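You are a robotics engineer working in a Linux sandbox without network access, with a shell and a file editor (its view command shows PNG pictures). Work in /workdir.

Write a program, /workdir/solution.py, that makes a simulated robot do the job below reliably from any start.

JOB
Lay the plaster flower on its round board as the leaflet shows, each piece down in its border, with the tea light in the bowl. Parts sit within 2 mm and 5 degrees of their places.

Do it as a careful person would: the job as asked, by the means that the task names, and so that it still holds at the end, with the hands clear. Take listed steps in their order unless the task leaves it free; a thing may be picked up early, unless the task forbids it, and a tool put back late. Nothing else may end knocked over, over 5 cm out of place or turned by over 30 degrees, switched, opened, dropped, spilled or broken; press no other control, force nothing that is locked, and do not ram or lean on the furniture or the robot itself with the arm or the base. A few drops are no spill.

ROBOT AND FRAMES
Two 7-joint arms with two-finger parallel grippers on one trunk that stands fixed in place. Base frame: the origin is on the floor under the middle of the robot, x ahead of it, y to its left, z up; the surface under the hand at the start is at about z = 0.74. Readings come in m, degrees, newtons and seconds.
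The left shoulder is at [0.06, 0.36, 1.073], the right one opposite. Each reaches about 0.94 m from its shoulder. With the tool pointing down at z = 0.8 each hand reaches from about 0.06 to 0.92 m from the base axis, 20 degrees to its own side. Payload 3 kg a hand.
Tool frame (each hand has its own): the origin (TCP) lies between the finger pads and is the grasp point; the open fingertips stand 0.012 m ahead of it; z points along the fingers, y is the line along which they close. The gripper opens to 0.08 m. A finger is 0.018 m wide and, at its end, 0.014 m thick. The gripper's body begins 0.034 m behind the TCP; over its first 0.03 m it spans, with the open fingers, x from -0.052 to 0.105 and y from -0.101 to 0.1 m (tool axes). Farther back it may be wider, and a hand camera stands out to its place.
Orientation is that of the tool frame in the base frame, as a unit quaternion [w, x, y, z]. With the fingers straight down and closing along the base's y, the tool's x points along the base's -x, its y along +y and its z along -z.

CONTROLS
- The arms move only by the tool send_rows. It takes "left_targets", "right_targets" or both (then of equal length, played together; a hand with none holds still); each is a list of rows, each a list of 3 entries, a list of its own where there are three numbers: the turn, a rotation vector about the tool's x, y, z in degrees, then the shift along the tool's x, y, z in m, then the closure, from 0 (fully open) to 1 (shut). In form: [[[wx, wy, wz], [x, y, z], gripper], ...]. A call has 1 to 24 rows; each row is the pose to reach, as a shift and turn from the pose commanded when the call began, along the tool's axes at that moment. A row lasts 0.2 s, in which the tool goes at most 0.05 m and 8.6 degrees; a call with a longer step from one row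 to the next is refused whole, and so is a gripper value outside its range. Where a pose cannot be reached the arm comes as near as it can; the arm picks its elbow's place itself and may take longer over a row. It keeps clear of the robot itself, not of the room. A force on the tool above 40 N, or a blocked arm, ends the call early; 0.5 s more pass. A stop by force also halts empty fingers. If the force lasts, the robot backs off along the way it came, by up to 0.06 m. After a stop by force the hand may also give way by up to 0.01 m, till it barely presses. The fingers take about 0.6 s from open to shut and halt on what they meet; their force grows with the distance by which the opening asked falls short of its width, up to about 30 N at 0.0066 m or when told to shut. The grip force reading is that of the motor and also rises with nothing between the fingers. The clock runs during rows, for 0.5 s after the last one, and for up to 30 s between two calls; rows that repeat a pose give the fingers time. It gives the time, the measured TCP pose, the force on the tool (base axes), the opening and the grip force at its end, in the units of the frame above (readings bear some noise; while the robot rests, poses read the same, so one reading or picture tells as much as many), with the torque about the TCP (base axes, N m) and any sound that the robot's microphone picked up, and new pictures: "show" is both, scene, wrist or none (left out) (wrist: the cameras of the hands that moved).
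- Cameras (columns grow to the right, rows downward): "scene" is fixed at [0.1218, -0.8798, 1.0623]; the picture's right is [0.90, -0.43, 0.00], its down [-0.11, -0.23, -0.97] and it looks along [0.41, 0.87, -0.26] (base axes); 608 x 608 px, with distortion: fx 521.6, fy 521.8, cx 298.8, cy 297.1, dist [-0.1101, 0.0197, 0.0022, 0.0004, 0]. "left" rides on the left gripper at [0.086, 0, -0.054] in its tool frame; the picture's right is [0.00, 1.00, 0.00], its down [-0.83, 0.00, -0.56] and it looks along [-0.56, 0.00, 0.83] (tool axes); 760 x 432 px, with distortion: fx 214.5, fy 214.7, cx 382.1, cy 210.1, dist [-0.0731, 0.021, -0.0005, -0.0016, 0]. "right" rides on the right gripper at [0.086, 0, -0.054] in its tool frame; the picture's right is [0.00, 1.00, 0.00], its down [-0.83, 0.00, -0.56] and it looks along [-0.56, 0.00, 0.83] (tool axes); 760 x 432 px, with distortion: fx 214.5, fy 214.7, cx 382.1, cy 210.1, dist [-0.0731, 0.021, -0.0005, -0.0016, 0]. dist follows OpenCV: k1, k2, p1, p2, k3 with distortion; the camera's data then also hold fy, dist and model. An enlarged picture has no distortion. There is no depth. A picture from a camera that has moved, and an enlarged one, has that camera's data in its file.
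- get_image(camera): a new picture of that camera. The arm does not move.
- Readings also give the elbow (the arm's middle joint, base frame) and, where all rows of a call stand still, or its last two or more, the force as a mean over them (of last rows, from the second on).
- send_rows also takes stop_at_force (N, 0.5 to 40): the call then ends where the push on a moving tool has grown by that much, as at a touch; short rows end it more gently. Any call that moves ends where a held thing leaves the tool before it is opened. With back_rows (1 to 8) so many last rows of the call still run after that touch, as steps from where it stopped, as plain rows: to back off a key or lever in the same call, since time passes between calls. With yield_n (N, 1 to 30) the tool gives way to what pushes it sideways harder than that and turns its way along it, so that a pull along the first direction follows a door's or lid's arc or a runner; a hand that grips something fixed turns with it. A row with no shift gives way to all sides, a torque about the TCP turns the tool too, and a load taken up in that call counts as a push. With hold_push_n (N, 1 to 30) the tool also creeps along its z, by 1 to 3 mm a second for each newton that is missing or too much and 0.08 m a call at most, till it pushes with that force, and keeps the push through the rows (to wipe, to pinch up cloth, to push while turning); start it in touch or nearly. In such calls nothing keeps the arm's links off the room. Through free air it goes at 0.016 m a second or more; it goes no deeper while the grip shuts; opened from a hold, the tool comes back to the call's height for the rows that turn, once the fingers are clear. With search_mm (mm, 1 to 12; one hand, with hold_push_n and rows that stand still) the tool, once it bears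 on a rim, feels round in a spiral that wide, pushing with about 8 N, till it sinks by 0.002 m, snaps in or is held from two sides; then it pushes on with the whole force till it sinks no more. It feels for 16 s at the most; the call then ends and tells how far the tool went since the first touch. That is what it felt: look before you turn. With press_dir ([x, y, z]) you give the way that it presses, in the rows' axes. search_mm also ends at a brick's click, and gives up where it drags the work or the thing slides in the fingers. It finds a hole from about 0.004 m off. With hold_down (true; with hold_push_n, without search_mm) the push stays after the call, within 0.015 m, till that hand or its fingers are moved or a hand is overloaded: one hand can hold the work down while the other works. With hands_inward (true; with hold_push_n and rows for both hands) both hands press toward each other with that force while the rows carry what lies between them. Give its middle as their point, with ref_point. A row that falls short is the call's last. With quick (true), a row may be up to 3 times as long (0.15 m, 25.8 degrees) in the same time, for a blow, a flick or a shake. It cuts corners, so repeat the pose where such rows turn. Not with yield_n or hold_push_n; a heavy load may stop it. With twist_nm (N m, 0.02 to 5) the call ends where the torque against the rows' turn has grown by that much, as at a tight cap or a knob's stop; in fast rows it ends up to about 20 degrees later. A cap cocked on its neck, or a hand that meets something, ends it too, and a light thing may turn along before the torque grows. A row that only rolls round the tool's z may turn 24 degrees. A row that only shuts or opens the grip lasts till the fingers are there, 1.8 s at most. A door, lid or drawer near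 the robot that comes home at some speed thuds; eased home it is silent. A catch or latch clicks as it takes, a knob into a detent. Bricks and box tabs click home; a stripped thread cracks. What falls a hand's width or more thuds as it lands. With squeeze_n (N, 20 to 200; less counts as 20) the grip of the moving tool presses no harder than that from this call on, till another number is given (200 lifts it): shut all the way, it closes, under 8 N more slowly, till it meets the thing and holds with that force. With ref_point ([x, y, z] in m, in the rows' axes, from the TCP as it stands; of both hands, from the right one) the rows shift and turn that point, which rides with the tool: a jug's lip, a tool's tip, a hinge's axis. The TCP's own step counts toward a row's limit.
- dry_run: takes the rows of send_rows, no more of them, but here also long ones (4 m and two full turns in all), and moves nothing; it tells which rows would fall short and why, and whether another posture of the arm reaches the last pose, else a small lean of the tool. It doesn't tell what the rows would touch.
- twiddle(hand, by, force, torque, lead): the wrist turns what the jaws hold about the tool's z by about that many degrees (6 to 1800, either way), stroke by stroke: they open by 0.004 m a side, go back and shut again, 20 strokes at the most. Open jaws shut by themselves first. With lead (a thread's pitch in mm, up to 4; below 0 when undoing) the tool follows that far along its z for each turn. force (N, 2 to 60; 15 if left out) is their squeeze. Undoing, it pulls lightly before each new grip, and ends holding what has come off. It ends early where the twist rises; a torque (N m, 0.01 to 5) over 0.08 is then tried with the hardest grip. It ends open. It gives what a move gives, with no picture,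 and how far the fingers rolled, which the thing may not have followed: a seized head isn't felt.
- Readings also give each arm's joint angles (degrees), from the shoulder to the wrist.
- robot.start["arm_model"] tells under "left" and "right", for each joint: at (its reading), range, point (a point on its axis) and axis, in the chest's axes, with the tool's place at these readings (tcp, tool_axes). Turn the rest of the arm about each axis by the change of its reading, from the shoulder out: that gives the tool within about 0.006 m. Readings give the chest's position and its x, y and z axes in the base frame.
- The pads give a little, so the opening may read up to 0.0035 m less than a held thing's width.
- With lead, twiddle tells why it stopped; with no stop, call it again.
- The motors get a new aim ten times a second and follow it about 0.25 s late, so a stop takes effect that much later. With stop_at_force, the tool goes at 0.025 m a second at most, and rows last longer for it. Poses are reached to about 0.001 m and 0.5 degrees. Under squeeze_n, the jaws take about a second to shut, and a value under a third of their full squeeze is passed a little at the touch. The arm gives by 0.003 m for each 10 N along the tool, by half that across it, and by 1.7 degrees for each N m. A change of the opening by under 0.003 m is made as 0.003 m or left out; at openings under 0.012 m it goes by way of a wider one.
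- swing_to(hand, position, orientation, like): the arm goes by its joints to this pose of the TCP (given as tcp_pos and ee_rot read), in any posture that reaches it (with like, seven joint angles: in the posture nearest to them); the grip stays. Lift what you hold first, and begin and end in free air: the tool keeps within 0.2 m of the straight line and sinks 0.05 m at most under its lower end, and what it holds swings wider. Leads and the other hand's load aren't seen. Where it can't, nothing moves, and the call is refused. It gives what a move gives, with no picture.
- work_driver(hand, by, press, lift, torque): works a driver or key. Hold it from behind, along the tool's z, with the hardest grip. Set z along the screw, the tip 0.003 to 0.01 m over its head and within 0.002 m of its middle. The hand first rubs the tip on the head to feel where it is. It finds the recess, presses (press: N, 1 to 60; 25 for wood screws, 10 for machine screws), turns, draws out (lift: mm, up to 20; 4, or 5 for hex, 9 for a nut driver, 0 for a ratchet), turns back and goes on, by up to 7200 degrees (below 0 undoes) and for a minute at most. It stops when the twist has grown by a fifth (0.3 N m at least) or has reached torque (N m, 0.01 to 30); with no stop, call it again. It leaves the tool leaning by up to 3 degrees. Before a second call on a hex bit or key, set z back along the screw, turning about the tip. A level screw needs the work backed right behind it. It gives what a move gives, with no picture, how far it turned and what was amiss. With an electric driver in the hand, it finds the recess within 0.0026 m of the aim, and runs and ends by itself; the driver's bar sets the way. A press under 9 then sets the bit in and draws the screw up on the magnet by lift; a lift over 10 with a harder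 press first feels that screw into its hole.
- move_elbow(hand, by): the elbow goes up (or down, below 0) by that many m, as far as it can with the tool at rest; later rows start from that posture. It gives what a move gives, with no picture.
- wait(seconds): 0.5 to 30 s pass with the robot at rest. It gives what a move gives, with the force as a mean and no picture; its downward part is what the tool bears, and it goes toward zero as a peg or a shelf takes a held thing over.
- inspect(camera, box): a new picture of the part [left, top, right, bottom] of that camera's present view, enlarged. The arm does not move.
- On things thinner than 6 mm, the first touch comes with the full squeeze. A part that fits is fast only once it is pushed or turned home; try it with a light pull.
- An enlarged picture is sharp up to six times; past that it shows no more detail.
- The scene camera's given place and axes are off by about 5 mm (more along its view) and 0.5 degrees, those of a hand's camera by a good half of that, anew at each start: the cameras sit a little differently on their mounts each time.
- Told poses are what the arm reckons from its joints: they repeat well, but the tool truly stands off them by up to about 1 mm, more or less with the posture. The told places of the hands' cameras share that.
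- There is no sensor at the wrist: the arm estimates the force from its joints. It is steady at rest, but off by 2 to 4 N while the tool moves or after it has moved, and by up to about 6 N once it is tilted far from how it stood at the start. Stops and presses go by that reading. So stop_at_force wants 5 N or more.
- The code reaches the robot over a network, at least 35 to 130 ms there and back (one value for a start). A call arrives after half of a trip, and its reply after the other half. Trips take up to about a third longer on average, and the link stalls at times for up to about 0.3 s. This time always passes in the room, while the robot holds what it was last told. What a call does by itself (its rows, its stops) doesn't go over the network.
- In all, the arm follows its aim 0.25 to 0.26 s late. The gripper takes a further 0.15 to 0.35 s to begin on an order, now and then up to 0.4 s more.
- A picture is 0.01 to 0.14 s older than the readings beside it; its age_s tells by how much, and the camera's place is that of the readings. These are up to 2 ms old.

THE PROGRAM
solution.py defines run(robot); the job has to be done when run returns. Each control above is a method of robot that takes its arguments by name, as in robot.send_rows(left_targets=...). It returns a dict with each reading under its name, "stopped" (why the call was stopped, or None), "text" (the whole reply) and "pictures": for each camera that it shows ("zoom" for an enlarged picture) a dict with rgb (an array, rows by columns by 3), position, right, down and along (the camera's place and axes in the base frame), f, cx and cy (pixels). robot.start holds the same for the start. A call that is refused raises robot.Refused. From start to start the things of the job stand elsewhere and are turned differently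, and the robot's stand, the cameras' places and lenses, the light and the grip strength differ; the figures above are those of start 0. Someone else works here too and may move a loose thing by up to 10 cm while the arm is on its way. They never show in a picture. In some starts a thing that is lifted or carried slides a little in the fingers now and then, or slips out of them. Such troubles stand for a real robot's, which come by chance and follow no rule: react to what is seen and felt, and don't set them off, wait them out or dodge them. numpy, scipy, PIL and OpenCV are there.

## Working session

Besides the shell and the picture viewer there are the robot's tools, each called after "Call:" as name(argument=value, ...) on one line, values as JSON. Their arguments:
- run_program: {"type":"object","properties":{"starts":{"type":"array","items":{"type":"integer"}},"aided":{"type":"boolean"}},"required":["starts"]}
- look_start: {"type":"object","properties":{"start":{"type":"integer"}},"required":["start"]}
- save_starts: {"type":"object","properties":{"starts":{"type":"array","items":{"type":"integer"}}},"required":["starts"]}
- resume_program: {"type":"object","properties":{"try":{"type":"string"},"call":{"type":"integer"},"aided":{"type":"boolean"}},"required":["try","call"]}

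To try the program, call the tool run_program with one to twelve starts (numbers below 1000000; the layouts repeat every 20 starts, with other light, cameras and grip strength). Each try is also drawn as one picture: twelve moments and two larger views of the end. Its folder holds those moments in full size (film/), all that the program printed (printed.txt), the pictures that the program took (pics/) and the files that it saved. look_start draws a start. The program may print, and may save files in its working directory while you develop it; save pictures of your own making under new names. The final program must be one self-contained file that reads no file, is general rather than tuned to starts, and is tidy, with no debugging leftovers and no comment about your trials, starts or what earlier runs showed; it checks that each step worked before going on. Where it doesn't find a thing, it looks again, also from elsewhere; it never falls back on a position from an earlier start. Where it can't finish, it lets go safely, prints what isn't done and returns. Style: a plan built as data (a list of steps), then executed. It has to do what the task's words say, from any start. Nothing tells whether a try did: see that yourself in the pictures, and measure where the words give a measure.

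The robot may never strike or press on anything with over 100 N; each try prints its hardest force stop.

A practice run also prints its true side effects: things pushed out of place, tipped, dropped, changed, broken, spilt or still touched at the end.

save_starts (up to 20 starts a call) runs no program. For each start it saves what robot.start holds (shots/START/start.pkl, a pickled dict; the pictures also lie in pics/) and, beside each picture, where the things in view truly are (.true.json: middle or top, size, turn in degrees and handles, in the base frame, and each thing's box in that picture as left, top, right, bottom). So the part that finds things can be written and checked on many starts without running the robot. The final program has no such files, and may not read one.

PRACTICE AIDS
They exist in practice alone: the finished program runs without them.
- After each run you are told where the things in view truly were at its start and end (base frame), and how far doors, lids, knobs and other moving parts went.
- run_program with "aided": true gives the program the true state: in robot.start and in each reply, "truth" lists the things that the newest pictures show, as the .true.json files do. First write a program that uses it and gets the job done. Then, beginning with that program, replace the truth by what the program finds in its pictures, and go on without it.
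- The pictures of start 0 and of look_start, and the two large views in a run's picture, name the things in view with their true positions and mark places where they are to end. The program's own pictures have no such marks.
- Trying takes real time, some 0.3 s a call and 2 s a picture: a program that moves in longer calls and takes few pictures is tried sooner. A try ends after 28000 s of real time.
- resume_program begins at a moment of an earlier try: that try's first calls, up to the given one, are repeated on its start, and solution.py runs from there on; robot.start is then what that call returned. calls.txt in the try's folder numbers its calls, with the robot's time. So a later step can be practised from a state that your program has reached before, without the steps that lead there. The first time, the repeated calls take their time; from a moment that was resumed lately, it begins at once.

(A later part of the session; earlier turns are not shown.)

```bash
cd /workdir && cat src/d_job.py src/z_dev.py build.sh
```

```text
# ---------------------------------------------------------------- the job

CARRY_Z = 0.785         # the underside of a carried piece passes over all that lies on the board
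FINGER_GAP = 0.006      # between an open finger and its piece
ENTRY_GAP = 0.004       # between a piece and its border at the last look
TRIES_PER_PIECE = 5


@dataclass(eq=False)
class Piece:
    kind: Kind
    pose: np.ndarray


@dataclass(eq=False)
class Move:
    """One way to carry a piece: to its place, or else to a spot where it is taken anew."""
    cost: float
    arm: Arm
    piece: Piece
    grip: np.ndarray        # the hand's pose in the piece's frame
    width: float            # of the piece between the fingers
    target: np.ndarray      # the piece's pose at the end
    place: Place = None


def grips(shape, for_seat):
    """Ways to hold a shape, as cost, hand pose and width.

    To go into its seat, a piece is held across its width and by its upper part.
    """
    leans = (0, 8, -8) if for_seat else (0, 10, -10, 20, -20, 30, -30)
    height = FINGERTIP + (shape.tip_height if for_seat or shape is BOWL else 0.006)
    for yaw, lean in product(range(0, 360, 30 if not shape.period else 180 if for_seat else 90), leans):
        endways = bool(shape.period) and yaw % 180 != 0
        length = shape.outline[:, 0]
        x = (length.min() + length.max()) / 2 if endways else shape.widest_at
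        grip = pose(x, 0, height + 0.009 * np.sin(np.radians(abs(lean))), yaw) @ twist(turn=(0, lean, 0))
        yield 0.15 * abs(lean) + endways, grip, np.ptp(shape.outline[:, 0 if endways else 1])


def hovering(piece, grip):
    """The hand's pose when it holds a piece straight over a pose, at the height for carrying."""
    return raised(piece @ grip, max(CARRY_Z - piece[2, 3], 0.02))


class Job:
    """What is known of the table, and the actions that change it."""

    def __init__(self, robot):
        self.arms = [Arm(robot, "left"), Arm(robot, "right")]
        self.board = None
        self.leaflet = None
        self.tubs = []          # where something tall stands
        self.loose = []
        self.laid = {}          # each filled place, with its piece's pose in the board's frame
        self.known_table = []   # points that are surely on the table
        self.last_seen = None   # where a piece went missing
        self.holding = None     # the move whose piece is in a hand

    # -- the room that there is

    def lying(self):
        return self.loose + [Piece(place.kind, self.board @ at) for place, at in self.laid.items()]

    def headroom(self, points, but=None, margin=0.001):
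        """How far the lowest of some points is over what lies beneath it."""
        floor = np.full(len(points), TABLE_Z)
        over_board = np.linalg.norm(points[:, :2] - self.board[:2, 3], axis=1) < BOARD_RADIUS + margin
        floor[over_board] = BOARD_Z + BORDER_HEIGHT
        middle = points[:, :2].mean(0)
        for piece in self.lying():
            if piece is not but and np.linalg.norm(piece.pose[:2, 3] - middle) < 0.18:
                shape = piece.kind.shape
                top = apply(piece.pose, at_height(shape.outline, shape.height))[:, 2].max()
                over = outside(shape.outline, apply(inverse(levelled(piece.pose, 0)), points)) < margin
                floor[over] = np.maximum(floor[over], top)
        return (points[:, 2] - floor).min()

    def off_leaflet(self, points):
        x, y, z = np.moveaxis(apply(inverse(self.leaflet), points), -1, 0)
        lean = np.radians(LEAFLET_LEAN)
        return np.maximum.reduce([abs(y) - LEAFLET_WIDTH / 2, z * np.sin(lean) - x * np.cos(lean),
                                  x - LEAFLET_DEPTH, z - LEAFLET_HEIGHT])

    def leeway(self, hand):
        """How far a hand is from the leaflet and the plaster tub."""
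        points = apply(hand, HAND_BULK)
        gaps = [np.maximum(np.linalg.norm(points[:, :2] - tub, axis=1) - 0.06,
                           points[:, 2] - TABLE_Z - 0.14).min() for tub in self.tubs]
        if self.leaflet is not None:
            gaps.append(self.off_leaflet(points).min())
        return min(gaps, default=1.0)

    def effort(self, arm, hand, width, piece):
        """The cost of taking or leaving a piece with the hand there; infinite if it can't be."""
        cost = arm.strain(hand)
        if cost == np.inf:
            return cost
        leeway = self.leeway(hand)
        if (leeway < 0.012 or self.headroom(apply(hand, HAND_BULK), piece, 0.03) < 0.004
                or self.headroom(apply(hand, fingertips(width + FINGER_GAP)), piece) < 0.001):
            return np.inf
        cramped = self.headroom(apply(hand, fingertips(width + 2 * FINGER_GAP)), piece, 0.002) < 0.001
        return cost + 50 * max(0, 0.04 - leeway) + cramped

    def route(self, arm, start, goal):
        """Poses to go through, the goal last, that keep off all tall things; None if none do."""
        least = min(0.012, self.leeway(start) - 0.001)
        middle = arm.between(start, goal, [0.5])[0]
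        backs = [[]] + [[pose(x=-back) @ middle] for back in (0.05, 0.1)]
        backs += [[pose(x=-back) @ start, pose(x=-back) @ goal] for back in (0.05, 0.1, 0.15)]
        for stops in backs:
            legs = zip([start] + stops, stops + [goal])
            if all(self.leeway(hand) > least for one, other in legs
                   for hand in arm.between(one, other, np.linspace(0, 1, 25))):
                return stops + [goal]
        return None

    def travel(self, arm, goal, pace=0.04):
        stops = self.route(arm, arm.hand, goal)
        if stops is None:
            raise Trouble(f"no free way for the {arm.name} hand")
        arm.move(*stops, pace=pace)

    def rise(self, arm):
        low = CARRY_Z + 0.02 - arm.hand[2, 3]
        if low > 0.002:
            arm.move(raised(arm.hand, low), pace=0.015)

    def park(self, arm):
        if np.linalg.norm(arm.hand[:3, 3] - arm.rest[:3, 3]) > 0.01:
            self.rise(arm)
            self.travel(arm, arm.rest)

    def make_room_for(self, arm):
        for other in self.arms:
            if other is not arm:
                self.park(other)

    # -- looking round

    def facing(self, arm, spot, back, z, turn=0):
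        """A hand pose that stands back from a spot and has it before the camera."""
        hand = pose(*spot[:2, 3], z, arm.polar(spot)[1] + turn) @ pose(x=-back)
        radius, bearing = arm.polar(hand)[:2]
        hand[:2, 3] += circle(np.clip(radius, 0.33, 0.72) - radius, 1, bearing)[0]
        return hand

    def viewpoints(self, near=None):
        """Moves the free hands from one viewpoint to the next and yields the arm that looks."""
        arms = [arm for arm in self.arms if self.holding is None or arm is not self.holding.arm]
        posts = []
        if near is not None:
            arms.sort(key=lambda arm: arm.polar(near)[0] * 0.5 + apart(arm.hand, near))
            posts.append((arms[0], self.facing(arms[0], near, 0.03, 0.98)))
        for x, y, z, lean in ((0.38, 0.52, 1.04, 15), (0.58, 0.36, 1.06, 0), (0.4, 0.12, 1.04, 15),
                              (0.68, 0.5, 1.06, 0), (0.55, 0.1, 1.06, 0), (0.5, 0.62, 0.98, 0)):
            posts += [(arm, pose(x, y * arm.side, z) @ twist(turn=(0, lean, 0))) for arm in arms
                      if self.holding is None or y > 0.3]
        for arm, post in posts:
            try:
                if arm.side * post[1, 3] < 0.3:
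                    self.make_room_for(arm)
                self.rise(arm)
                self.travel(arm, post)
            except Trouble as trouble:
                print(f"a viewpoint is left out: {trouble}")
                continue
            yield arm

    def sight_board(self, arm):
        """Seeks the board anew from where an arm is; returns what fit_board does."""
        rough = spot_board(arm.look(), pose(0.55, 0, BOARD_Z), 0.6)
        found = None if rough is None else search_board(arm.look_at(rough, 0.165), rough)
        if found and self.board is not None:
            # The pattern repeats every third of a turn: keep the places' names as they were.
            turn = yaw_of(found[0]) - yaw_of(self.board)
            back = pose(yaw=wrap(turn, 120) - turn)
            found = (found[0] @ back, apply(inverse(back), found[1]), found[2])
        return found

    def find_board(self):
        for arm in self.viewpoints(self.board):
            found = self.sight_board(arm)
            if found:
                self.board = levelled(found[0], BOARD_Z)
                return
        raise Trouble("the board isn't to be seen")

    def see_board(self, arm):
        """The board's pose as an arm's camera has it now, with its dots and their sight lines."""
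        found = fit_board(arm.look_at(self.board, 0.152), self.board)
        if not found or apart(found[0], self.board) > 0.004 or abs(yaw_of(inverse(self.board) @ found[0])) > 1.5:
            found = self.sight_board(arm)
        if found:
            self.board = levelled(found[0], BOARD_Z)
        return found

    def calibrate(self, arm):
        self.make_room_for(arm)
        sightings = []
        for turn in (55, -20, -95):
            self.travel(arm, self.facing(arm, self.board, 0.05, 0.91, turn * arm.side))
            found = self.see_board(arm)
            if not found:
                self.find_board()
                raise Trouble("the board isn't where it was")
            sightings.append((arm.hand, *found[1:]))
        board = arm.calibrate(sightings, self.board)
        if board is None:
            raise Trouble(f"the {arm.name} camera's views of the board disagree")
        self.board = board

    def find_leaflet(self):
        views = []
        for arm in self.viewpoints():
            views.append(arm.look())
            if len(views) >= 4:
                self.leaflet = find_leaflet(views, self.board)
                if self.leaflet is not None:
                    return
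        raise Trouble("the leaflet isn't to be seen")

    def missing(self, kind):
        wanted = sum(place.kind is kind for place in PLACES)
        return wanted - sum(piece.kind is kind for piece in self.lying())

    def behind_leaflet(self, view, spot):
        sight = np.linspace(view.camera[:3, 3], spot[:3, 3], 120)
        return self.off_leaflet(sight).min() < 0

    def rested(self, found, view):
        """A measured pose, put flat on the table where it plainly lies there."""
        steep = view.camera[2, 3] - found[2, 3] > 0.9 * view.distance(found)
        flat = abs(found[2, 3] - TABLE_Z) < 0.002 + 0.008 * view.distance(found)
        return view.onto(found, TABLE_Z) if flat and tilt_of(found) < (9 if steep else 4) else found

    def scan(self, arm):
        """Adds the pieces that show from where an arm is and aren't known yet."""
        view = arm.look()
        self.tubs += [tub[:2, 3] for tub in spot_tubs(view)
                      if not self.behind_leaflet(view, tub) and apart(tub, self.board) > 0.35]
        for kind in KINDS:
            for spot in sorted(spot_pieces(view, kind) if self.missing(kind) else [], key=view.distance):
                if (not self.missing(kind) or view.distance(spot) > 0.62 or self.behind_leaflet(view, spot)
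                        or self.accounted_for(view, kind, spot)):
                    continue
                found, close_view = arm.look_for(kind, spot, 0.028)
                if found is not None and not any(apart(found, piece.pose) < 0.012 and piece.kind is kind
                                                 for piece in self.lying()):
                    self.loose.append(Piece(kind, self.rested(found, close_view)))
                    self.known_table.append(found[:2, 3])

    def accounted_for(self, view, kind, spot):
        """Whether a patch in a view is a piece that is already known."""
        lift = 0.8 * kind.shape.height
        return any(apart(view.onto(raised(piece.pose, lift), TABLE_Z + lift), spot) < 0.016
                   for piece in self.lying() if piece.kind is kind)

    def find_pieces(self, kinds):
        """Looks round until no piece of these kinds is missing, or there is no viewpoint left."""
        if any(map(self.missing, kinds)):
            for arm in self.viewpoints(self.last_seen):
                self.scan(arm)
                if not any(map(self.missing, kinds)):
                    break

    # -- choosing a move

    def seat(self, place, board):
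        return board @ (self.laid[place.within] if place.within else pose()) @ place.seat

    def moves(self, piece, targets, place=None):
        """All ways to carry a piece to one of some poses, the easiest first."""
        found = []
        for arm, (cost, grip, width) in product(self.arms, grips(piece.kind.shape, place is not None)):
            cost += self.effort(arm, piece.pose @ grip, width, piece)
            if cost == np.inf:
                continue
            start = arm.polar(piece.pose @ grip)[3]
            for target in targets:
                total = (cost + self.effort(arm, target @ grip, width, piece)
                         + abs(arm.polar(target @ grip)[3] - start) / 120 + abs(start) / 400)
                if total < np.inf:
                    found.append(Move(total, arm, piece, grip, width, target, place))
        return sorted(found, key=lambda move: move.cost)

    def direct_moves(self, piece, place):
        seat = self.seat(place, self.board)
        turns = range(0, 360, piece.kind.shape.period or 45)
        return self.moves(piece, [levelled(seat @ pose(yaw=turn), seat[2, 3]) for turn in turns], place)

    def free_spots(self):
        """Bare spots on the table, those nearest to the front of the board first."""
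        table = np.r_[self.known_table, self.board[:2, 3] + circle(BOARD_RADIUS, 12)]
        hull = cv2.convexHull(table.astype(np.float32))[:, 0]
        spots = grid(levelled(self.board, TABLE_Z), 0.42, 0.42, 0.03).reshape(-1, 3)
        free = (outside(hull, spots) < 0.01) & (self.off_leaflet(spots) > 0.1)
        free &= np.linalg.norm(spots[:, :2] - self.board[:2, 3], axis=1) > BOARD_RADIUS + 0.055
        for piece in self.loose:
            free &= np.linalg.norm(spots[:, :2] - piece.pose[:2, 3], axis=1) > 0.08
        front = self.board[:2, 3] - [0.1, 0]
        return sorted(spots[free], key=lambda spot: np.linalg.norm(spot[:2] - front))

    def relay_moves(self, piece, place):
        """Moves to a spot on the table from which the piece can go on to its place."""
        found = []
        yaws = yaw_of(self.seat(place, self.board)) + np.array([0, 60, -60, 120, -120, 180])
        for spot, yaw in product(self.free_spots()[:16:2], yaws):
            target = pose(*spot, yaw)
            moves = self.moves(piece, [target])[:2]
            onward = self.direct_moves(Piece(piece.kind, target), place) if moves else []
            for move in moves if onward else []:
                move.cost += onward[0].cost + 2 * apart(target, piece.pose)
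                found.append(move)
            if len(found) >= 16:
                break
        return sorted(found, key=lambda move: move.cost)

    def feasible(self, move):
        arm, grip = move.arm, move.grip
        over_piece, over_target = hovering(move.piece.pose, grip), hovering(move.target, grip)
        there = self.route(arm, arm.hand, over_piece)
        back = self.route(arm, over_piece, over_target)
        if there is None or back is None:
            return False
        self.make_room_for(arm)
        return arm.can_follow(there + [move.piece.pose @ grip, over_piece] + back + [move.target @ grip])

    def choose(self, pieces, places):
        """The next move: pieces and places are paired so that all of them are easy."""
        options = [[self.direct_moves(piece, place) for place in places] for piece in pieces]
        costs = np.array([[moves[0].cost if moves else 20 for moves in row] for row in options])
        pairs = sorted(zip(*linear_sum_assignment(costs)), key=lambda pair: costs[pair])
        for row, column in pairs:
            for move in options[row][column][:8]:
                if self.feasible(move):
                    return move
        for row, column in pairs:
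            for move in self.relay_moves(pieces[row], places[column]):
                if self.feasible(move):
                    return move
        raise Trouble(f"no hand can get at a {pieces[0].kind.name}")

    # -- handling a piece

    def forget(self, piece):
        self.loose.remove(piece)
        self.last_seen = piece.pose

    def take(self, move):
        arm, piece = move.arm, move.piece
        arm.closure = float(max(0, 1 - (move.width + 2 * FINGER_GAP) / FULL_OPENING))
        self.travel(arm, hovering(piece.pose, move.grip))
        found, view = arm.look_for(piece.kind, piece.pose, 0.012)
        if found is None:
            self.forget(piece)
            raise Trouble(f"a {piece.kind.name} isn't where it was")
        change = inverse(piece.pose) @ found
        piece.pose = self.rested(found, view)
        if np.linalg.norm(change[:3, 3]) > 0.008 or abs(yaw_of(change)) > 8:
            raise Trouble(f"a {piece.kind.name} lies otherwise than it did")
        grasp = piece.pose @ move.grip
        arm.move(raised(grasp, 0.016), pace=0.015)
        self.forget(piece)
        if arm.lower(grasp, 0.003) > 0.002:
            raise Trouble(f"the fingers met something beside a {piece.kind.name}")
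        self.holding = move
        arm.open_to(0)
        if not -0.005 < arm.opening - move.width < 0.003:
            self.release()
            raise Trouble(f"the fingers didn't close on the {piece.kind.name}")
        arm.move(hovering(piece.pose, move.grip), pace=0.012)

    def release(self):
        move, self.holding = self.holding, None
        self.last_seen = move.arm.hand
        move.arm.open_to(max(move.width, move.arm.opening) + 1.5 * FINGER_GAP)

    def see_held(self):
        """Measures how the piece sits between the fingers."""
        move, arm = self.holding, self.holding.arm
        found, _ = arm.look_for(move.piece.kind, arm.hand @ inverse(move.grip), 0.008)
        if found is None:
            raise Trouble(f"the {move.piece.kind.name} doesn't show between the fingers")
        move.grip = inverse(found) @ arm.hand

    def insert(self, move):
        """Brings the held piece over its seat, by what the hand's camera sees of both, and down."""
        arm, shape = move.arm, move.piece.kind.shape
        spin = pose(yaw=yaw_of(inverse(self.seat(move.place, self.board)) @ move.target))
        entry = shape.sinks + ENTRY_GAP
        for _ in range(7):
            found = self.see_board(arm)
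            if not found:
                self.rise(arm)
                self.find_board()
                self.make_room_for(arm)
                self.travel(arm, hovering(self.seat(move.place, self.board) @ spin, move.grip), 0.03)
                continue
            self.see_held()
            move.target = self.seat(move.place, found[0]) @ spin
            goal = move.target @ move.grip
            off = inverse(move.target) @ arm.hand @ inverse(move.grip)
            if self.leeway(goal) < 0.008 or arm.strain(goal) == np.inf or tilt_of(goal) > 15:
                raise Trouble(f"the {move.piece.kind.name} can't go in as it is held")
            if np.linalg.norm(off[:2, 3]) > 0.006 or abs(yaw_of(off)) > 8:
                self.rise(arm)
                self.travel(arm, hovering(move.target, move.grip), 0.03)
            elif off[2, 3] > entry + 0.003 or np.linalg.norm(off[:2, 3]) > 0.001 or abs(yaw_of(off)) > 1.5:
                arm.move(raised(goal, entry), pace=0.008)
            else:
                arm.move(raised(goal, shape.sinks + 0.002), pace=0.008)
                if arm.lower(goal, 0.0012) < 0.002:
                    return
                print(f"the {move.piece.kind.name} met its border; aiming anew")
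                arm.move(raised(goal, entry), pace=0.008)
        raise Trouble(f"the {move.piece.kind.name} won't go in")

    def set_down(self):
        """Puts the held piece on the table under the hand."""
        move, arm = self.holding, self.holding.arm
        goal = move.target @ move.grip
        arm.move(raised(goal, 0.016), pace=0.012)
        arm.lower(goal, 0.002)
        self.release()
        self.rise(arm)
        self.loose.append(Piece(move.piece.kind, move.target))

    def check(self, arm, place, board):
        """Looks whether a place's piece sits in it, and notes what it finds."""
        shape, seat = place.kind.shape, self.seat(place, board)
        found, _ = arm.look_for(place.kind, seat, 0.006, least=0.6)
        self.laid.pop(place, None)
        self.last_seen = seat
        if found is None:
            raise Trouble(f"no {place.kind.name} shows in its place")
        off = inverse(seat) @ found
        shift, turn = np.linalg.norm(off[:2, 3]), abs(wrap(yaw_of(off), shape.period or 360))
        if shift > 0.0018 or abs(off[2, 3]) > 0.0015 or tilt_of(off) > 3 or (shape.period and turn > 4.5):
            self.loose.append(Piece(place.kind, found))
            raise Trouble(f"a {place.kind.name} isn't down in its place")
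        self.laid[place] = levelled(inverse(board) @ found, (inverse(board) @ seat)[2, 3])

    def lay_one(self, places):
        """Makes one move toward filling the open ones among some places."""
        places = [place for place in places if place not in self.laid]
        kind = places[0].kind
        self.find_pieces([kind])
        pieces = [piece for piece in self.loose if piece.kind is kind]
        if not pieces:
            raise Trouble(f"no {kind.name} is to be seen")
        move = self.choose(pieces, places)
        self.take(move)
        self.travel(move.arm, hovering(move.target, move.grip), 0.03)
        if move.place is None:
            self.see_held()
            self.set_down()
            return
        self.insert(move)
        self.release()
        self.rise(move.arm)
        found = self.see_board(move.arm)
        if not found:
            self.find_board()
            raise Trouble("the board isn't where it was")
        self.check(move.arm, move.place, found[0])

    def recover(self):
        """Gets both hands empty and up again."""
        move = self.holding
        if move and move.arm.opening > 0.5 * move.width:
            self.rise(move.arm)
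            move.target = levelled(move.piece.pose, TABLE_Z)
            self.travel(move.arm, hovering(move.target, move.grip), 0.03)
            self.set_down()
        elif move:
            self.release()
        for arm in self.arms:
            self.rise(arm)

    # -- carrying out the plan

    def attempt(self, action, done, tries):
        """Repeats an action until it has had its effect; returns whether it has."""
        for _ in range(tries):
            try:
                self.recover()
                action()
            except Trouble as trouble:
                print(f"trying again: {trouble}")
                continue
            if done():
                return True
        return False

    def steps(self):
        """The job as a list of name, action, test of its effect, and number of tries."""
        def always():
            return True

        def filling(name, places):
            return (name, lambda: self.lay_one(places), lambda: all(p in self.laid for p in places),
                    TRIES_PER_PIECE * len(places) + 3)

        return [
            ("find the board", self.find_board, always, 2),
            ("find the leaflet", self.find_leaflet, always, 2),
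            *[(f"calibrate the {arm.name} camera", lambda arm=arm: self.calibrate(arm), always, 3)
              for arm in self.arms],
            ("find the pieces", lambda: self.find_pieces(KINDS), always, 2),
            *[filling(name, places) for name, places in PLAN],
            ("take the hands clear", lambda: [self.park(arm) for arm in self.arms], always, 2),
        ]


def run(robot):
    job = Job(robot)
    steps = job.steps()
    for number, (name, action, done, tries) in enumerate(steps):
        if not job.attempt(action, done, tries):
            job.attempt(*steps[-1][1:])
            print("not done: " + "; ".join(step[0] for step in steps[number:]))
            return
        print(f"done: {name}")

# ================= development harness =================
import pickle as _pickle, time as _time, traceback as _tb
np.set_printoptions(precision=2, suppress=True, linewidth=200)
def _d(T): return 'None' if T is None else f"{T[:3,3]*1000} yaw {yaw_of(T):.2f} tilt {tilt_of(T):.2f}"
_LOG = []; _N = [0, 0.0]
class _Spy:
    def __init__(s, robot): s._r = robot; s.start = robot.start; s.Refused = robot.Refused
    def __getattr__(s, name):
        def call(**kw):
            _N[0] += 1
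            try: r = getattr(s._r, name)(**kw)
            except s._r.Refused as e:
                print('   REFUSED', name, e); raise
            _N[1] = r.get('time', _N[1])
            e = {k: v for k, v in r.items() if k not in ('pictures', 'truth')}
            e['pictures'] = {c: {**{k: v for k, v in p.items() if k != 'rgb'}, 'jpg': cv2.imencode('.jpg', p['rgb'][..., ::-1], [1, 97, cv2.IMWRITE_JPEG_SAMPLING_FACTOR, cv2.IMWRITE_JPEG_SAMPLING_FACTOR_444])[1]} for c, p in r.get('pictures', {}).items()}
            _LOG.append((_N[0], name, kw, e))
            if name == 'dry_run' and ('short' in r['text'] or _N[0] < 60): print(f'   #{_N[0]} dry:', r['text'][:230])
            if r.get('stopped'): print(f'   #{_N[0]} t={_N[1]} STOPPED', r['stopped'])
            for k in r:
                if 'sound' in k or 'heard' in k or 'short' in k and name != 'dry_run': print(f'   #{_N[0]}', k, r[k])
            return r
        return call
def _wrap(cls, name, say):
    f = getattr(cls, name)
    def g(self, *a, **k):
        out = f(self, *a, **k); print(f'   #{_N[0]} t={_N[1]} {name}:', say(self, out, *a, **k)); return out
    setattr(cls, name, g)
def _last(arm, key):
    for _, n, kw, e in reversed(_LOG):
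        if arm.name + key in e: return e[arm.name + key]
_fp = fit_piece
def fit_piece(view, kind, guess, reach, least=0.7):
    out = _fp(view, kind, guess, reach, least); _LOG.append((_N[0], 'fit_piece', dict(camera=view.camera, kind=kind.name, guess=guess, reach=reach, least=least), dict(out=out))); return out
_fb = fit_board
def fit_board(view, guess):
    out = _fb(view, guess); _LOG.append((_N[0], 'fit_board', dict(camera=view.camera, guess=guess), dict(out=out))); return out
_wrap(Job, 'see_board', lambda s, o, arm: f"{_d(o[0])} n={len(o[1])}" if o else 'None')
_wrap(Job, 'find_leaflet', lambda s, o: _d(s.leaflet))
_wrap(Job, 'scan', lambda s, o, arm: f"{arm.name} {len(s.loose)} loose, tubs {np.array(s.tubs).round(2).tolist()}")
_wrap(Arm, 'look_for', lambda s, o, kind, *a, **k: f"{kind.name} {_d(o[0])}")
_wrap(Arm, 'calibrate', lambda s, o, *a: f"{s.name} mount {s.mount[:3,3]*1000} board {_d(o)}")
_wrap(Arm, 'lower', lambda s, o, *a: f"left {o*1000:.2f} mm force {_last(s,'_ft_force')} joints {_last(s,'_joint angles')}")
_wrap(Arm, 'open_to', lambda s, o, w: f"{w*1000:.1f} -> {s.opening*1000:.1f} force {_last(s,'_gripper_force')}")
_wrap(Job, 'choose', lambda s, m, *a: f"{m.arm.name} {m.piece.kind.name} cost {m.cost:.2f} {'direct' if m.place else 'RELAY'} from {_d(m.piece.pose)} to {_d(m.target)} grip {_d(m.grip)}")
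_wrap(Job, 'see_held', lambda s, o: f"grip {s.holding.grip[:3,3]*1000} {turn_of(pose(yaw=-yaw_of(s.holding.grip))@s.holding.grip)[:2]} yaw {yaw_of(s.holding.grip):.2f}" + (f" off {_d(inverse(s.holding.target)@s.holding.arm.hand@inverse(s.holding.grip))}"))
def _chk(s, o, arm, place, board):
    return 'CHECK ' + place.kind.name + ' ' + _d(inverse(s.seat(place, pose())) @ s.laid[place])
_wrap(Job, 'check', _chk)
_run = run
def run(robot):
    try: _run(_Spy(robot))
    finally: _pickle.dump((_LOG, {k: v for k, v in robot.start.items() if k != 'truth'}), open('log.pkl', 'wb')); print('cpu', _time.process_time())
#!/bin/bash
cd /workdir/src; cat a_head.py b_vision.py c_arm.py d_job.py > ../solution.py
[ "$1" = final ] || cat z_dev.py >> ../solution.py
python3 -m py_compile ../solution.py && rm -rf ../__pycache__
```

```bash
cd /workdir && cat runs/004_start0/printed.txt | cut -c1-230 | head -120
```

```text
done: find the board
   #11 t=15.7 find_leaflet: [749.2   32.27 740.  ] yaw -2.00 tilt 0.00
done: find the leaflet
   #14 t=23.2 see_board: [540.71 -13.93 751.79] yaw 117.15 tilt 0.13 n=55
   #16 t=26.8 see_board: [543.18 -15.82 751.65] yaw 117.26 tilt 0.08 n=56
   #18 t=30.5 see_board: [541.67 -18.9  751.55] yaw 117.24 tilt 0.04 n=57
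   #18 t=30.5 calibrate: left mount [-87.8   -1.83  53.82] board [540.54 -16.45 752.  ] yaw 117.10 tilt 0.00
done: calibrate the left camera
   #23 t=40.7 see_board: [537.92 -20.66 749.87] yaw 117.15 tilt 0.09 n=53
   #27 t=45.0 see_board: [544.22 -20.49 749.98] yaw 117.12 tilt 0.13 n=57
   #31 t=49.0 see_board: [545.9  -14.07 749.83] yaw 117.17 tilt 0.14 n=56
   #31 t=49.0 calibrate: right mount [-85.91   3.62  55.79] board [540.95 -16.28 752.  ] yaw 117.35 tilt 0.00
done: calibrate the right camera
   #34 t=51.5 look_for: pink petal [472.56 252.01 740.13] yaw -9.45 tilt 0.31
   #35 t=51.5 look_for: yellow leaf [444.24 346.58 740.05] yaw 13.77 tilt 0.39
   #36 t=51.5 look_for: yellow leaf [345.11 204.78 740.6 ] yaw 79.44 tilt 0.31
   #37 t=51.5 look_for: tea light None
   #38 t=51.5 look_for: tea light None
   #38 t=51.5 scan: left 3 loose, tubs []
   #41 t=58.3 look_for: orange petal [ 393.16 -381.91  739.35] yaw 82.70 tilt 0.30
   #42 t=58.3 look_for: orange petal [ 420.02 -293.54  739.42] yaw -168.06 tilt 0.23
   #43 t=58.3 look_for: green leaf [ 484.9  -377.26  740.16] yaw -82.27 tilt 0.07
   #44 t=58.3 look_for: green leaf [ 349.91 -168.46  738.67] yaw -70.85 tilt 0.33
   #44 t=58.3 scan: right 7 loose, tubs []
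   #47 t=63.2 look_for: lamp bowl [711.73 442.66 741.38] yaw 0.00 tilt 0.17
   #48 t=63.2 look_for: pink petal [583.4  353.1  738.64] yaw 79.79 tilt 1.08
   #49 t=63.2 look_for: pink petal [666.44 232.98 739.34] yaw 142.25 tilt 0.33
   #50 t=63.2 look_for: yellow leaf [590.24 219.07 739.63] yaw 28.44 tilt 0.42
   #50 t=63.2 scan: left 11 loose, tubs []
   #53 t=68.0 look_for: orange petal [ 691.09 -294.31  739.04] yaw 76.80 tilt 0.24
   #54 t=68.0 look_for: green leaf [ 660.87 -384.46  739.73] yaw 17.10 tilt 0.35
   #55 t=68.0 look_for: tea light [ 580.19 -289.45  739.53] yaw -0.00 tilt 0.25
   #55 t=68.0 scan: right 14 loose, tubs []
done: find the pieces
   #57 dry: every row is in reach
   #57 t=72.0 choose: left lamp bowl cost 0.16 direct from [712.55 442.98 740.  ] yaw 0.00 tilt 0.00 to [540.95 -16.28 752.  ] yaw -62.65 tilt 0.00 grip [ 0.  0. 22.] yaw -30.00 tilt 0.00
   #59 t=75.0 look_for: lamp bowl [712.25 442.96 740.19] yaw -0.00 tilt 0.13
   #61 t=78.8 lower: left 0.40 mm force [-1.3, 0.2, -1.1] joints [-15.4, 45.6, 8.6, 100.0, -11.3, 35.2, -30.3]
   #62 t=80.4 open_to: 0.0 -> 53.3 force 29.6
   #65 t=87.5 see_board: [540.77 -16.64 751.76] yaw 116.98 tilt 0.11 n=37
   #66 t=87.5 look_for: lamp bowl [539.56 -16.03 784.35] yaw -62.76 tilt 0.80
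   #66 t=87.5 see_held: grip [-0.21 -0.32 22.45] [0.35 0.67] yaw -29.99 off [-0.87 -1.12 32.35] yaw -0.10 tilt 0.80
   #68 t=89.8 see_board: [540.71 -16.54 751.97] yaw 117.00 tilt 0.09 n=27
   #69 t=89.8 look_for: lamp bowl [540.98 -16.61 762.03] yaw -63.25 tilt 0.32
   #69 t=89.8 see_held: grip [-0.25 -0.3  22.47] [0.3  0.66] yaw -29.99 off [ 0.06  0.18 10.27] yaw -0.23 tilt 0.34
   #71 t=94.0 lower: left 0.16 mm force [-1.2, 0.3, -0.2] joints [14.6, 41.1, 23.3, 110.9, -29.6, 34.0, -35.2]
   #72 t=95.3 open_to: 63.0 -> 63.1 force 0.0
   #74 t=97.3 see_board: [540.69 -16.63 752.1 ] yaw 117.09 tilt 0.13 n=38
   #75 t=97.3 look_for: lamp bowl [540.85 -16.13 752.37] yaw 117.09 tilt 0.27
   #75 t=97.3 check: CHECK lamp bowl [ 0.38 -0.37  0.  ] yaw 0.00 tilt 0.00
done: set the bowl in the middle
   #76 t=97.3 choose: left pink petal cost 0.31 direct from [666.13 233.2  740.  ] yaw 142.25 tilt 0.00 to [476.89  24.66 752.  ] yaw 147.09 tilt 0.00 grip [ 2.  0. 20.] yaw 180.00 tilt 0.00
   #78 t=100.7 look_for: pink petal [666.85 233.26 740.  ] yaw 142.23 tilt 0.31
   #80 t=105.0 lower: left 0.10 mm force [0.0, -1.0, -0.9] joints [0.0, 41.4, 11.4, 109.2, -14.8, 30.8, -16.6]
   #81 t=106.5 open_to: 0.0 -> 36.7 force 29.6
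   #84 t=112.2 see_board: [540.2  -16.52 752.13] yaw 117.10 tilt 0.02 n=33
   #85 t=112.2 look_for: pink petal [477.91  24.21 784.44] yaw 147.63 tilt 0.35
   #85 t=112.2 see_held: grip [ 1.59  0.33 20.27] [-0.2   0.01] yaw 179.85 off [-1.1  -0.18 32.44] yaw 0.54 tilt 0.35
   #87 t=114.5 see_board: [540.21 -16.86 752.21] yaw 117.08 tilt 0.14 n=30
   #88 t=114.5 look_for: pink petal [476.51  24.74 762.16] yaw 147.19 tilt 0.24
   #88 t=114.5 see_held: grip [ 1.52  0.29 20.24] [-0.21 -0.05] yaw 179.82 off [-0.12 -0.04 10.05] yaw 0.09 tilt 0.21
   #90 t=118.9 lower: left -0.30 mm force [-1.1, -0.7, -0.3] joints [22.7, 30.9, 14.0, 128.3, -18.6, 22.6, 18.8]
   #91 t=120.3 open_to: 47.0 -> 46.8 force 0.1
   #93 t=122.2 see_board: [540.43 -16.53 752.17] yaw 117.05 tilt 0.08 n=29
   #94 t=122.2 look_for: pink petal [476.23  24.44 752.01] yaw 146.71 tilt 0.24
   #94 t=122.2 check: CHECK pink petal [0.16 0.54 0.  ] yaw -0.34 tilt 0.00
   #95 t=122.2 choose: left pink petal cost 0.32 direct from [583.07 353.12 740.  ] yaw 79.79 tilt 0.00 to [608.12  18.03 752.  ] yaw 27.05 tilt 0.00 grip [ 2.  0. 20.] yaw 180.00 tilt 0.00
   #97 t=125.8 look_for: pink petal [582.63 352.53 739.86] yaw 79.64 tilt 0.34
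   #99 t=129.7 lower: left 0.30 mm force [-0.7, -0.3, 1.0] joints [-22.8, 33.0, 19.8, 129.0, -29.3, 22.1, -79.2]
   #100 t=131.3 open_to: 0.0 -> 36.7 force 30.0
   #103 t=137.4 see_board: [540.51 -17.05 752.01] yaw 117.13 tilt 0.11 n=27
   #104 t=137.4 look_for: pink petal [608.81  17.9  785.37] yaw 27.24 tilt 0.12
   #104 t=137.4 see_held: grip [ 2.2   0.38 20.33] [0.4  0.13] yaw 179.83 off [ 0.55 -0.43 33.37] yaw 0.19 tilt 0.12
   #106 t=139.7 see_board: [540.34 -16.85 751.93] yaw 117.13 tilt 0.12 n=29
   #107 t=139.7 look_for: pink petal [608.14  17.49 761.6 ] yaw 27.24 tilt 0.14
   #107 t=139.7 see_held: grip [ 2.28  0.35 20.39] [0.39 0.09] yaw 179.83 off [-0.07 -0.1   9.7 ] yaw 0.11 tilt 0.17
   #109 t=143.9 lower: left 0.22 mm force [0.9, -1.0, -1.5] joints [1.8, 49.0, 32.0, 101.6, -37.8, 40.1, -98.5]
   #110 t=145.4 open_to: 47.0 -> 46.8 force 0.0
   #112 t=147.4 see_board: [540.56 -16.94 751.98] yaw 117.06 tilt 0.10 n=26
   #113 t=147.4 look_for: pink petal [608.05  17.33 751.73] yaw 27.21 tilt 0.23
   #113 t=147.4 check: CHECK pink petal [-0.31 -0.17  0.  ] yaw 0.15 tilt 0.00
   #114 t=147.4 choose: left pink petal cost 0.58 direct from [472.62 251.92 740.  ] yaw -9.45 tilt 0.00 to [536.66 -92.84 752.  ] yaw -92.94 tilt 0.00 grip [ 2.  0. 20.] yaw 0.00 tilt 0.00
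   #117 t=153.8 look_for: pink petal [473.22 253.73 739.98] yaw -9.19 tilt 0.19
   #119 t=157.7 lower: left 0.70 mm force [-1.1, -0.2, -0.9] joints [6.4, 22.7, 5.4, 147.9, -12.7, 9.7, 14.7]
   #120 t=159.4 open_to: 0.0 -> 36.7 force 30.1
   #123 t=165.8 see_board: [540.95 -16.57 751.72] yaw 117.04 tilt 0.11 n=19
   #124 t=165.8 look_for: pink petal [535.68 -93.47 783.58] yaw -92.93 tilt 0.05
   #124 t=165.8 see_held: grip [ 1.76 -0.31 20.52] [-0.2   0.26] yaw -0.15 off [ 0.68 -0.95 31.58] yaw 0.01 tilt 0.05
   #126 t=168.1 see_board: [540.89 -16.48 751.92] yaw 117.11 tilt 0.12 n=19
   #127 t=168.1 look_for: pink petal [537.21 -92.75 761.96] yaw -92.81 tilt 0.04
   #127 t=168.1 see_held: grip [ 1.77 -0.33 20.54] [-0.21  0.24] yaw -0.19 off [ 0.28  0.18 10.2 ] yaw 0.16 tilt 0.07
   #129 t=172.3 lower: left 0.08 mm force [-0.3, -0.2, -0.8] joints [20.4, 48.1, 25.2, 98.7, -29.5, 40.2, -31.7]
   #130 t=173.8 open_to: 47.0 -> 46.8 force 0.0
   #132 t=175.8 see_board: [540.96 -16.55 751.85] yaw 117.13 tilt 0.12 n=24
   #133 t=175.8 look_for: pink petal [537.08 -91.6  751.98] yaw -93.43 tilt 0.33
   #133 t=175.8 check: CHECK pink petal [-0.85 -0.11  0.  ] yaw -0.55 tilt 0.00
done: lay the pink petals
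   #136 t=182.4 choose: right orange petal cost 0.20 direct from [ 419.85 -293.89  740.  ] yaw -168.06 tilt 0.00 to [473.32 -51.21 752.  ] yaw -152.87 tilt 0.00 grip [ 2.  0. 20.] yaw 180.00 tilt 0.00
   #138 t=185.7 look_for: orange petal [ 419.54 -294.08  739.52] yaw -168.16 tilt 0.14
   #140 t=189.6 lower: left 0.60 mm force [-0.2, -0.5, 2.2] joints [2.7, 18.4, 3.5, 158.8, -17.1, 3.1, 11.2]
   #141 t=191.2 open_to: 0.0 -> 36.7 force 29.9
   #144 t=196.7 see_board: [541.18 -16.49 752.26] yaw 117.32 tilt 0.08 n=26
   #145 t=196.7 look_for: orange petal [473.86 -51.9  783.63] yaw -153.14 tilt 0.08
   #145 t=196.7 see_held: grip [ 1.38 -0.06 20.87] [0.1  0.24] yaw -179.93 off [-0.16  0.87 31.63] yaw -0.27 tilt 0.08
   #147 t=199.0 see_board: [540.99 -16.4  752.17] yaw 117.33 tilt 0.16 n=27
   #148 t=199.0 look_for: orange petal [473.52 -51.3  762.1 ] yaw -152.68 tilt 0.11
   #148 t=199.0 see_held: grip [ 1.42 -0.1  20.9 ] [0.08 0.27] yaw -179.91 off [ 0.08 -0.12  9.95] yaw -0.00 tilt 0.09
   #150 t=203.4 lower: left 0.04 mm force [0.5, 0.8, 1.0] joints [18.4, 29.1, 15.6, 132.0, -21.8, 21.2, 25.2]
   #151 t=204.8 open_to: 47.0 -> 46.8 force 0.2
   #153 t=206.8 see_board: [541.26 -16.51 751.94] yaw 117.23 tilt 0.09 n=27
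   #154 t=206.8 look_for: orange petal [473.01 -51.24 751.69] yaw -152.74 tilt 0.13
   #154 t=206.8 check: CHECK orange petal [ 0.57 -0.34  0.  ] yaw 0.03 tilt 0.00
   #155 t=206.8 choose: right orange petal cost 0.27 direct from [ 690.59 -294.47  740.  ] yaw 76.80 tilt 0.00 to [544.93  59.4  752.  ] yaw 87.23 tilt 0.00 grip [ 2.  0. 20.] yaw 0.00 tilt 0.00
   #157 t=210.3 look_for: orange petal [ 690.22 -295.02  739.9 ] yaw 76.75 tilt 0.12
   #159 t=214.2 lower: left 0.00 mm force [-0.8, 0.6, 0.7] joints [-14.0, 45.2, 20.4, 104.7, -26.2, 34.9, -53.9]
   #160 t=215.8 open_to: 0.0 -> 36.7 force 29.9
   #163 t=222.7 see_board: [541.2  -16.21 751.8 ] yaw 117.30 tilt 0.09 n=18
   #164 t=222.7 look_for: orange petal [542.75  59.15 782.91] yaw 87.57 tilt 0.48
   #164 t=222.7 see_held: grip [ 1.93  0.08 20.38] [0.32 0.5 ] yaw -0.16 off [-0.36  2.17 30.91] yaw 0.34 tilt 0.48
   #166 t=224.9 see_board: [540.9  -16.46 751.7 ] yaw 117.32 tilt 0.10 n=16
```

View /workdir/runs/004_start0/film.png

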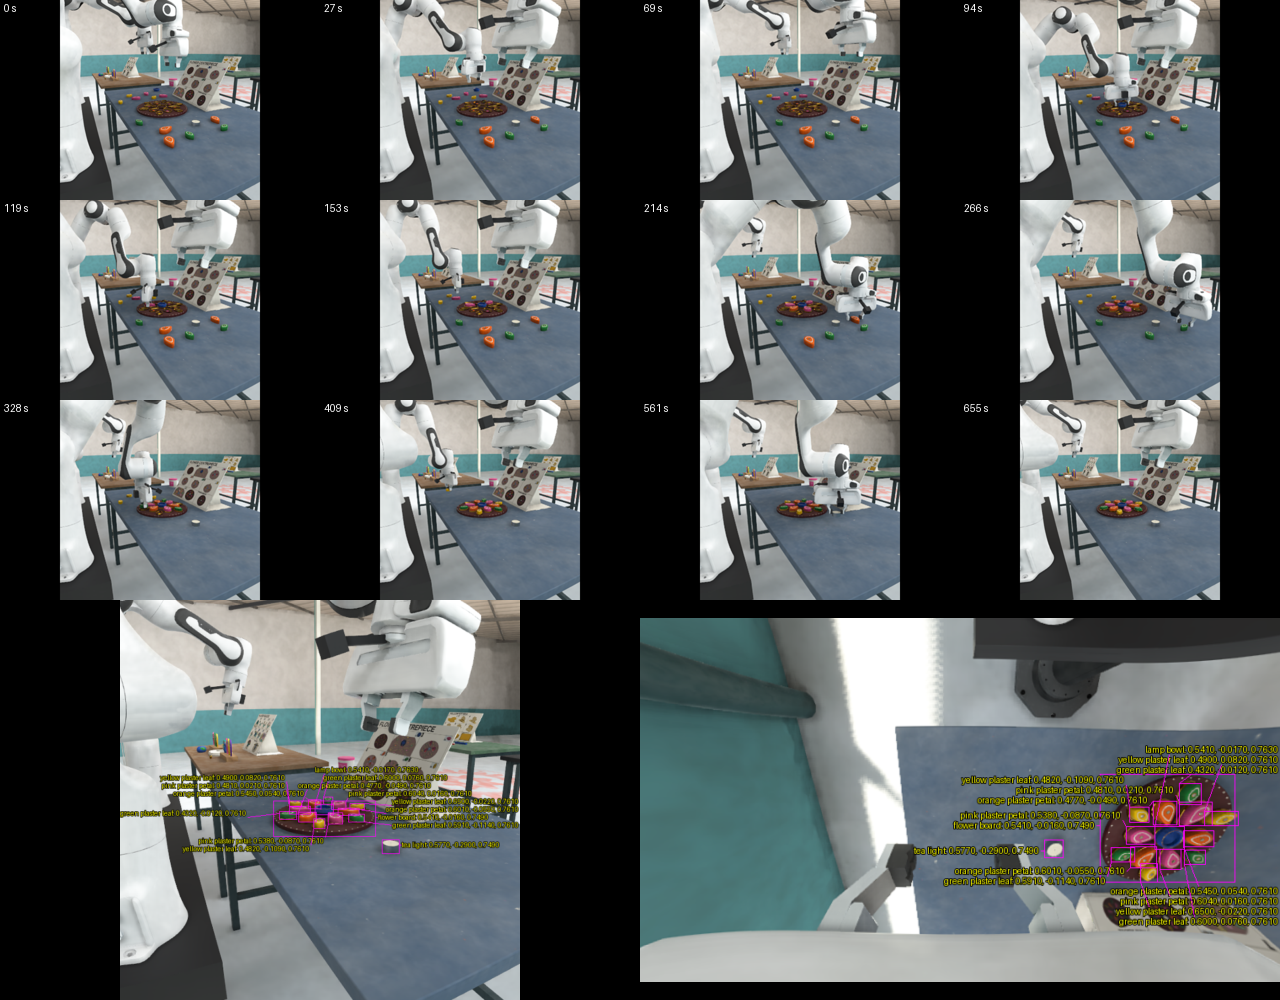

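```bash
cd /workdir && grep -n "CHECK\|tea\|again\|dry" runs/004_start0/printed.txt | cut -c1-200 | tail -50; cat my/tv.py my/mont.py my/truth.py
```

```text
127:   #173 t=232.7 check: CHECK orange petal [-0.49 -0.35  0.  ] yaw 0.20 tilt 0.00
142:   #192 t=260.0 check: CHECK orange petal [-0.09 -0.09  0.  ] yaw -0.04 tilt 0.00
158:   #211 t=286.1 check: CHECK green leaf [-0.09 -0.04  0.  ] yaw -0.06 tilt 0.00
173:   #230 t=310.7 check: CHECK green leaf [-0.39 -0.07 -0.  ] yaw 0.20 tilt 0.00
188:   #249 t=335.9 check: CHECK green leaf [ 0.08  0.27 -0.  ] yaw 0.11 tilt 0.00
204:   #270 t=369.0 check: CHECK yellow leaf [-0.3   0.23 -0.  ] yaw -0.08 tilt 0.00
219:   #290 t=396.7 check: CHECK yellow leaf [-0.35 -0.28  0.  ] yaw -0.22 tilt 0.00
234:   #309 t=422.2 check: CHECK yellow leaf [ 0.57  0.09 -0.  ] yaw 0.32 tilt 0.00
236:   #311 t=427.3 choose: right tea light cost 0.02 direct from [ 580.09 -289.53  740.  ] yaw -0.00 tilt 0.00 to [540.52 -15.92 764.  ] yaw 27.08 tilt 0.00 grip [ 0.   0.  23.5] yaw 60.00 tilt 0.00
237:   #313 t=430.9 look_for: tea light [ 579.9  -289.93  740.38] yaw -0.00 tilt 0.32
241:   #320 t=441.8 look_for: tea light [540.22 -12.89 782.16] yaw 27.25 tilt 0.91
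244:   #323 t=443.8 look_for: tea light [541.41 -15.19 777.31] yaw 27.25 tilt 0.19
248:the tea light met its border; aiming anew
250:   #328 t=449.7 look_for: tea light [541.63 -17.73 778.22] yaw 27.31 tilt 2.62
253:   #331 t=451.7 look_for: tea light [541.12 -15.61 777.89] yaw 27.24 tilt 0.73
257:the tea light met its border; aiming anew
259:   #336 t=457.5 look_for: tea light [541.   -15.79 777.44] yaw 27.23 tilt 0.89
263:the tea light met its border; aiming anew
265:   #341 t=463.3 look_for: tea light [540.62 -17.68 778.47] yaw 27.80 tilt 1.45
268:   #344 t=465.3 look_for: tea light None
269:trying again: the tea light doesn't show between the fingers
272:   #350 t=476.8 choose: right tea light cost 0.02 direct from [ 580.04 -289.71  740.  ] yaw -0.00 tilt 0.00 to [541.29 -15.68 764.  ] yaw 27.32 tilt 0.00 grip [ 0.   0.  23.5] yaw 60.00 tilt 0.00
273:   #352 t=479.3 look_for: tea light [ 579.08 -292.15  739.88] yaw -0.01 tilt 0.28
277:   #359 t=490.2 look_for: tea light None
278:trying again: the tea light doesn't show between the fingers
281:   #365 t=501.8 choose: right tea light cost 0.03 direct from [ 579.04 -292.22  740.  ] yaw -0.01 tilt 0.00 to [541.27 -15.99 764.  ] yaw 27.34 tilt 0.00 grip [ 0.   0.  23.5] yaw 60.00 tilt 0.00
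282:   #367 t=504.1 look_for: tea light [ 578.6 -292.1  740.2] yaw -0.00 tilt 0.30
286:   #374 t=515.0 look_for: tea light None
287:trying again: the tea light doesn't show between the fingers
291:   #380 t=526.7 choose: right tea light cost 0.03 direct from [ 578.68 -291.98  740.  ] yaw -0.00 tilt 0.00 to [541.19 -15.65 764.  ] yaw 27.32 tilt 0.00 grip [ 0.   0.  23.5] yaw 60.00 tilt 0.00
292:   #382 t=529.0 look_for: tea light [ 578.87 -291.47  740.26] yaw -0.01 tilt 0.39
296:   #389 t=539.9 look_for: tea light None
297:trying again: the tea light doesn't show between the fingers
300:   #395 t=551.5 choose: right tea light cost 0.02 direct from [ 578.96 -291.32  740.  ] yaw -0.01 tilt 0.00 to [541.57 -15.83 764.  ] yaw 27.30 tilt 0.00 grip [ 0.   0.  23.5] yaw 60.00 tilt 0.00
301:   #397 t=553.8 look_for: tea light [ 579.18 -291.37  740.09] yaw -0.01 tilt 0.27
305:   #404 t=564.7 look_for: tea light None
306:trying again: the tea light doesn't show between the fingers
309:   #410 t=576.4 choose: right tea light cost 0.02 direct from [ 579.21 -291.32  740.  ] yaw -0.01 tilt 0.00 to [541.38 -16.06 764.  ] yaw 27.25 tilt 0.00 grip [ 0.   0.  23.5] yaw 60.00 tilt 0.00
310:   #412 t=578.7 look_for: tea light [ 579.5  -291.47  740.04] yaw -0.01 tilt 0.15
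314:   #419 t=589.6 look_for: tea light None
315:trying again: the tea light doesn't show between the fingers
318:   #425 t=601.3 choose: right tea light cost 0.03 direct from [ 579.52 -291.44  740.  ] yaw -0.01 tilt 0.00 to [541.16 -15.73 764.  ] yaw 27.29 tilt 0.00 grip [ 0.   0.  23.5] yaw 60.00 tilt 0.00
319:   #427 t=603.7 look_for: tea light [ 579.43 -291.24  740.33] yaw -0.01 tilt 0.24
323:   #434 t=615.0 look_for: tea light None
324:trying again: the tea light doesn't show between the fingers
327:   #440 t=626.1 choose: right tea light cost 0.02 direct from [ 579.55 -291.05  740.  ] yaw -0.01 tilt 0.00 to [541.2  -15.84 764.  ] yaw 27.27 tilt 0.00 grip [ 0.   0.  23.5] yaw 60.00 tilt 0.00
328:   #442 t=628.4 look_for: tea light [ 577.67 -289.98  740.07] yaw -0.02 tilt 0.42
332:   #449 t=639.9 look_for: tea light None
333:trying again: the tea light doesn't show between the fingers
336:not done: put the tea light in the bowl; take the hands clear
import sys,time
exec(open('../src/a_head.py').read()+open('../src/b_vision.py').read())
from truth import *
np.set_printoptions(precision=2,suppress=True,linewidth=200)
def told(p):
    T=np.eye(4); M=np.c_[p['right'],p['down'],p['along']]; U,_,V=np.linalg.svd(M); T[:3,:3]=U@V; T[:3,3]=p['position']; return T
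def desc(T): return f"{T[:3,3]*1000} yaw {yaw_of(T):.2f} tilt {tilt_of(T):.2f}" if T is not None else 'None'
import pickle,sys,numpy as np,cv2
def mont(ims,cols,path,labels=None,scale=1):
    H=max(i.shape[0] for i in ims); W=max(i.shape[1] for i in ims); out=[]
    for k,i in enumerate(ims):
        c=np.zeros((H,W,3),np.uint8); c[:i.shape[0],:i.shape[1]]=i if i.ndim==3 else i[...,None]
        if labels: cv2.putText(c,str(labels[k]),(5,22),0,0.7,(255,255,0),2)
        out.append(c)
    while len(out)%cols: out.append(np.zeros_like(out[0]))
    M=np.vstack([np.hstack(out[i:i+cols]) for i in range(0,len(out),cols)])
    if scale!=1: M=cv2.resize(M,None,fx=scale,fy=scale,interpolation=cv2.INTER_AREA)
    cv2.imwrite(path,M[...,::-1])
import json,pickle,numpy as np
def truth(s):
    T={}
    for c in ('scene','left','right'):
        for t in json.load(open(f'/workdir/shots/{s}/pics/000_{c}.true.json'))['things']: T[(t['name'],tuple(t['centre']))]=t
    return list(T.values())
def start(s): return pickle.load(open(f'/workdir/shots/{s}/start.pkl','rb'))
```

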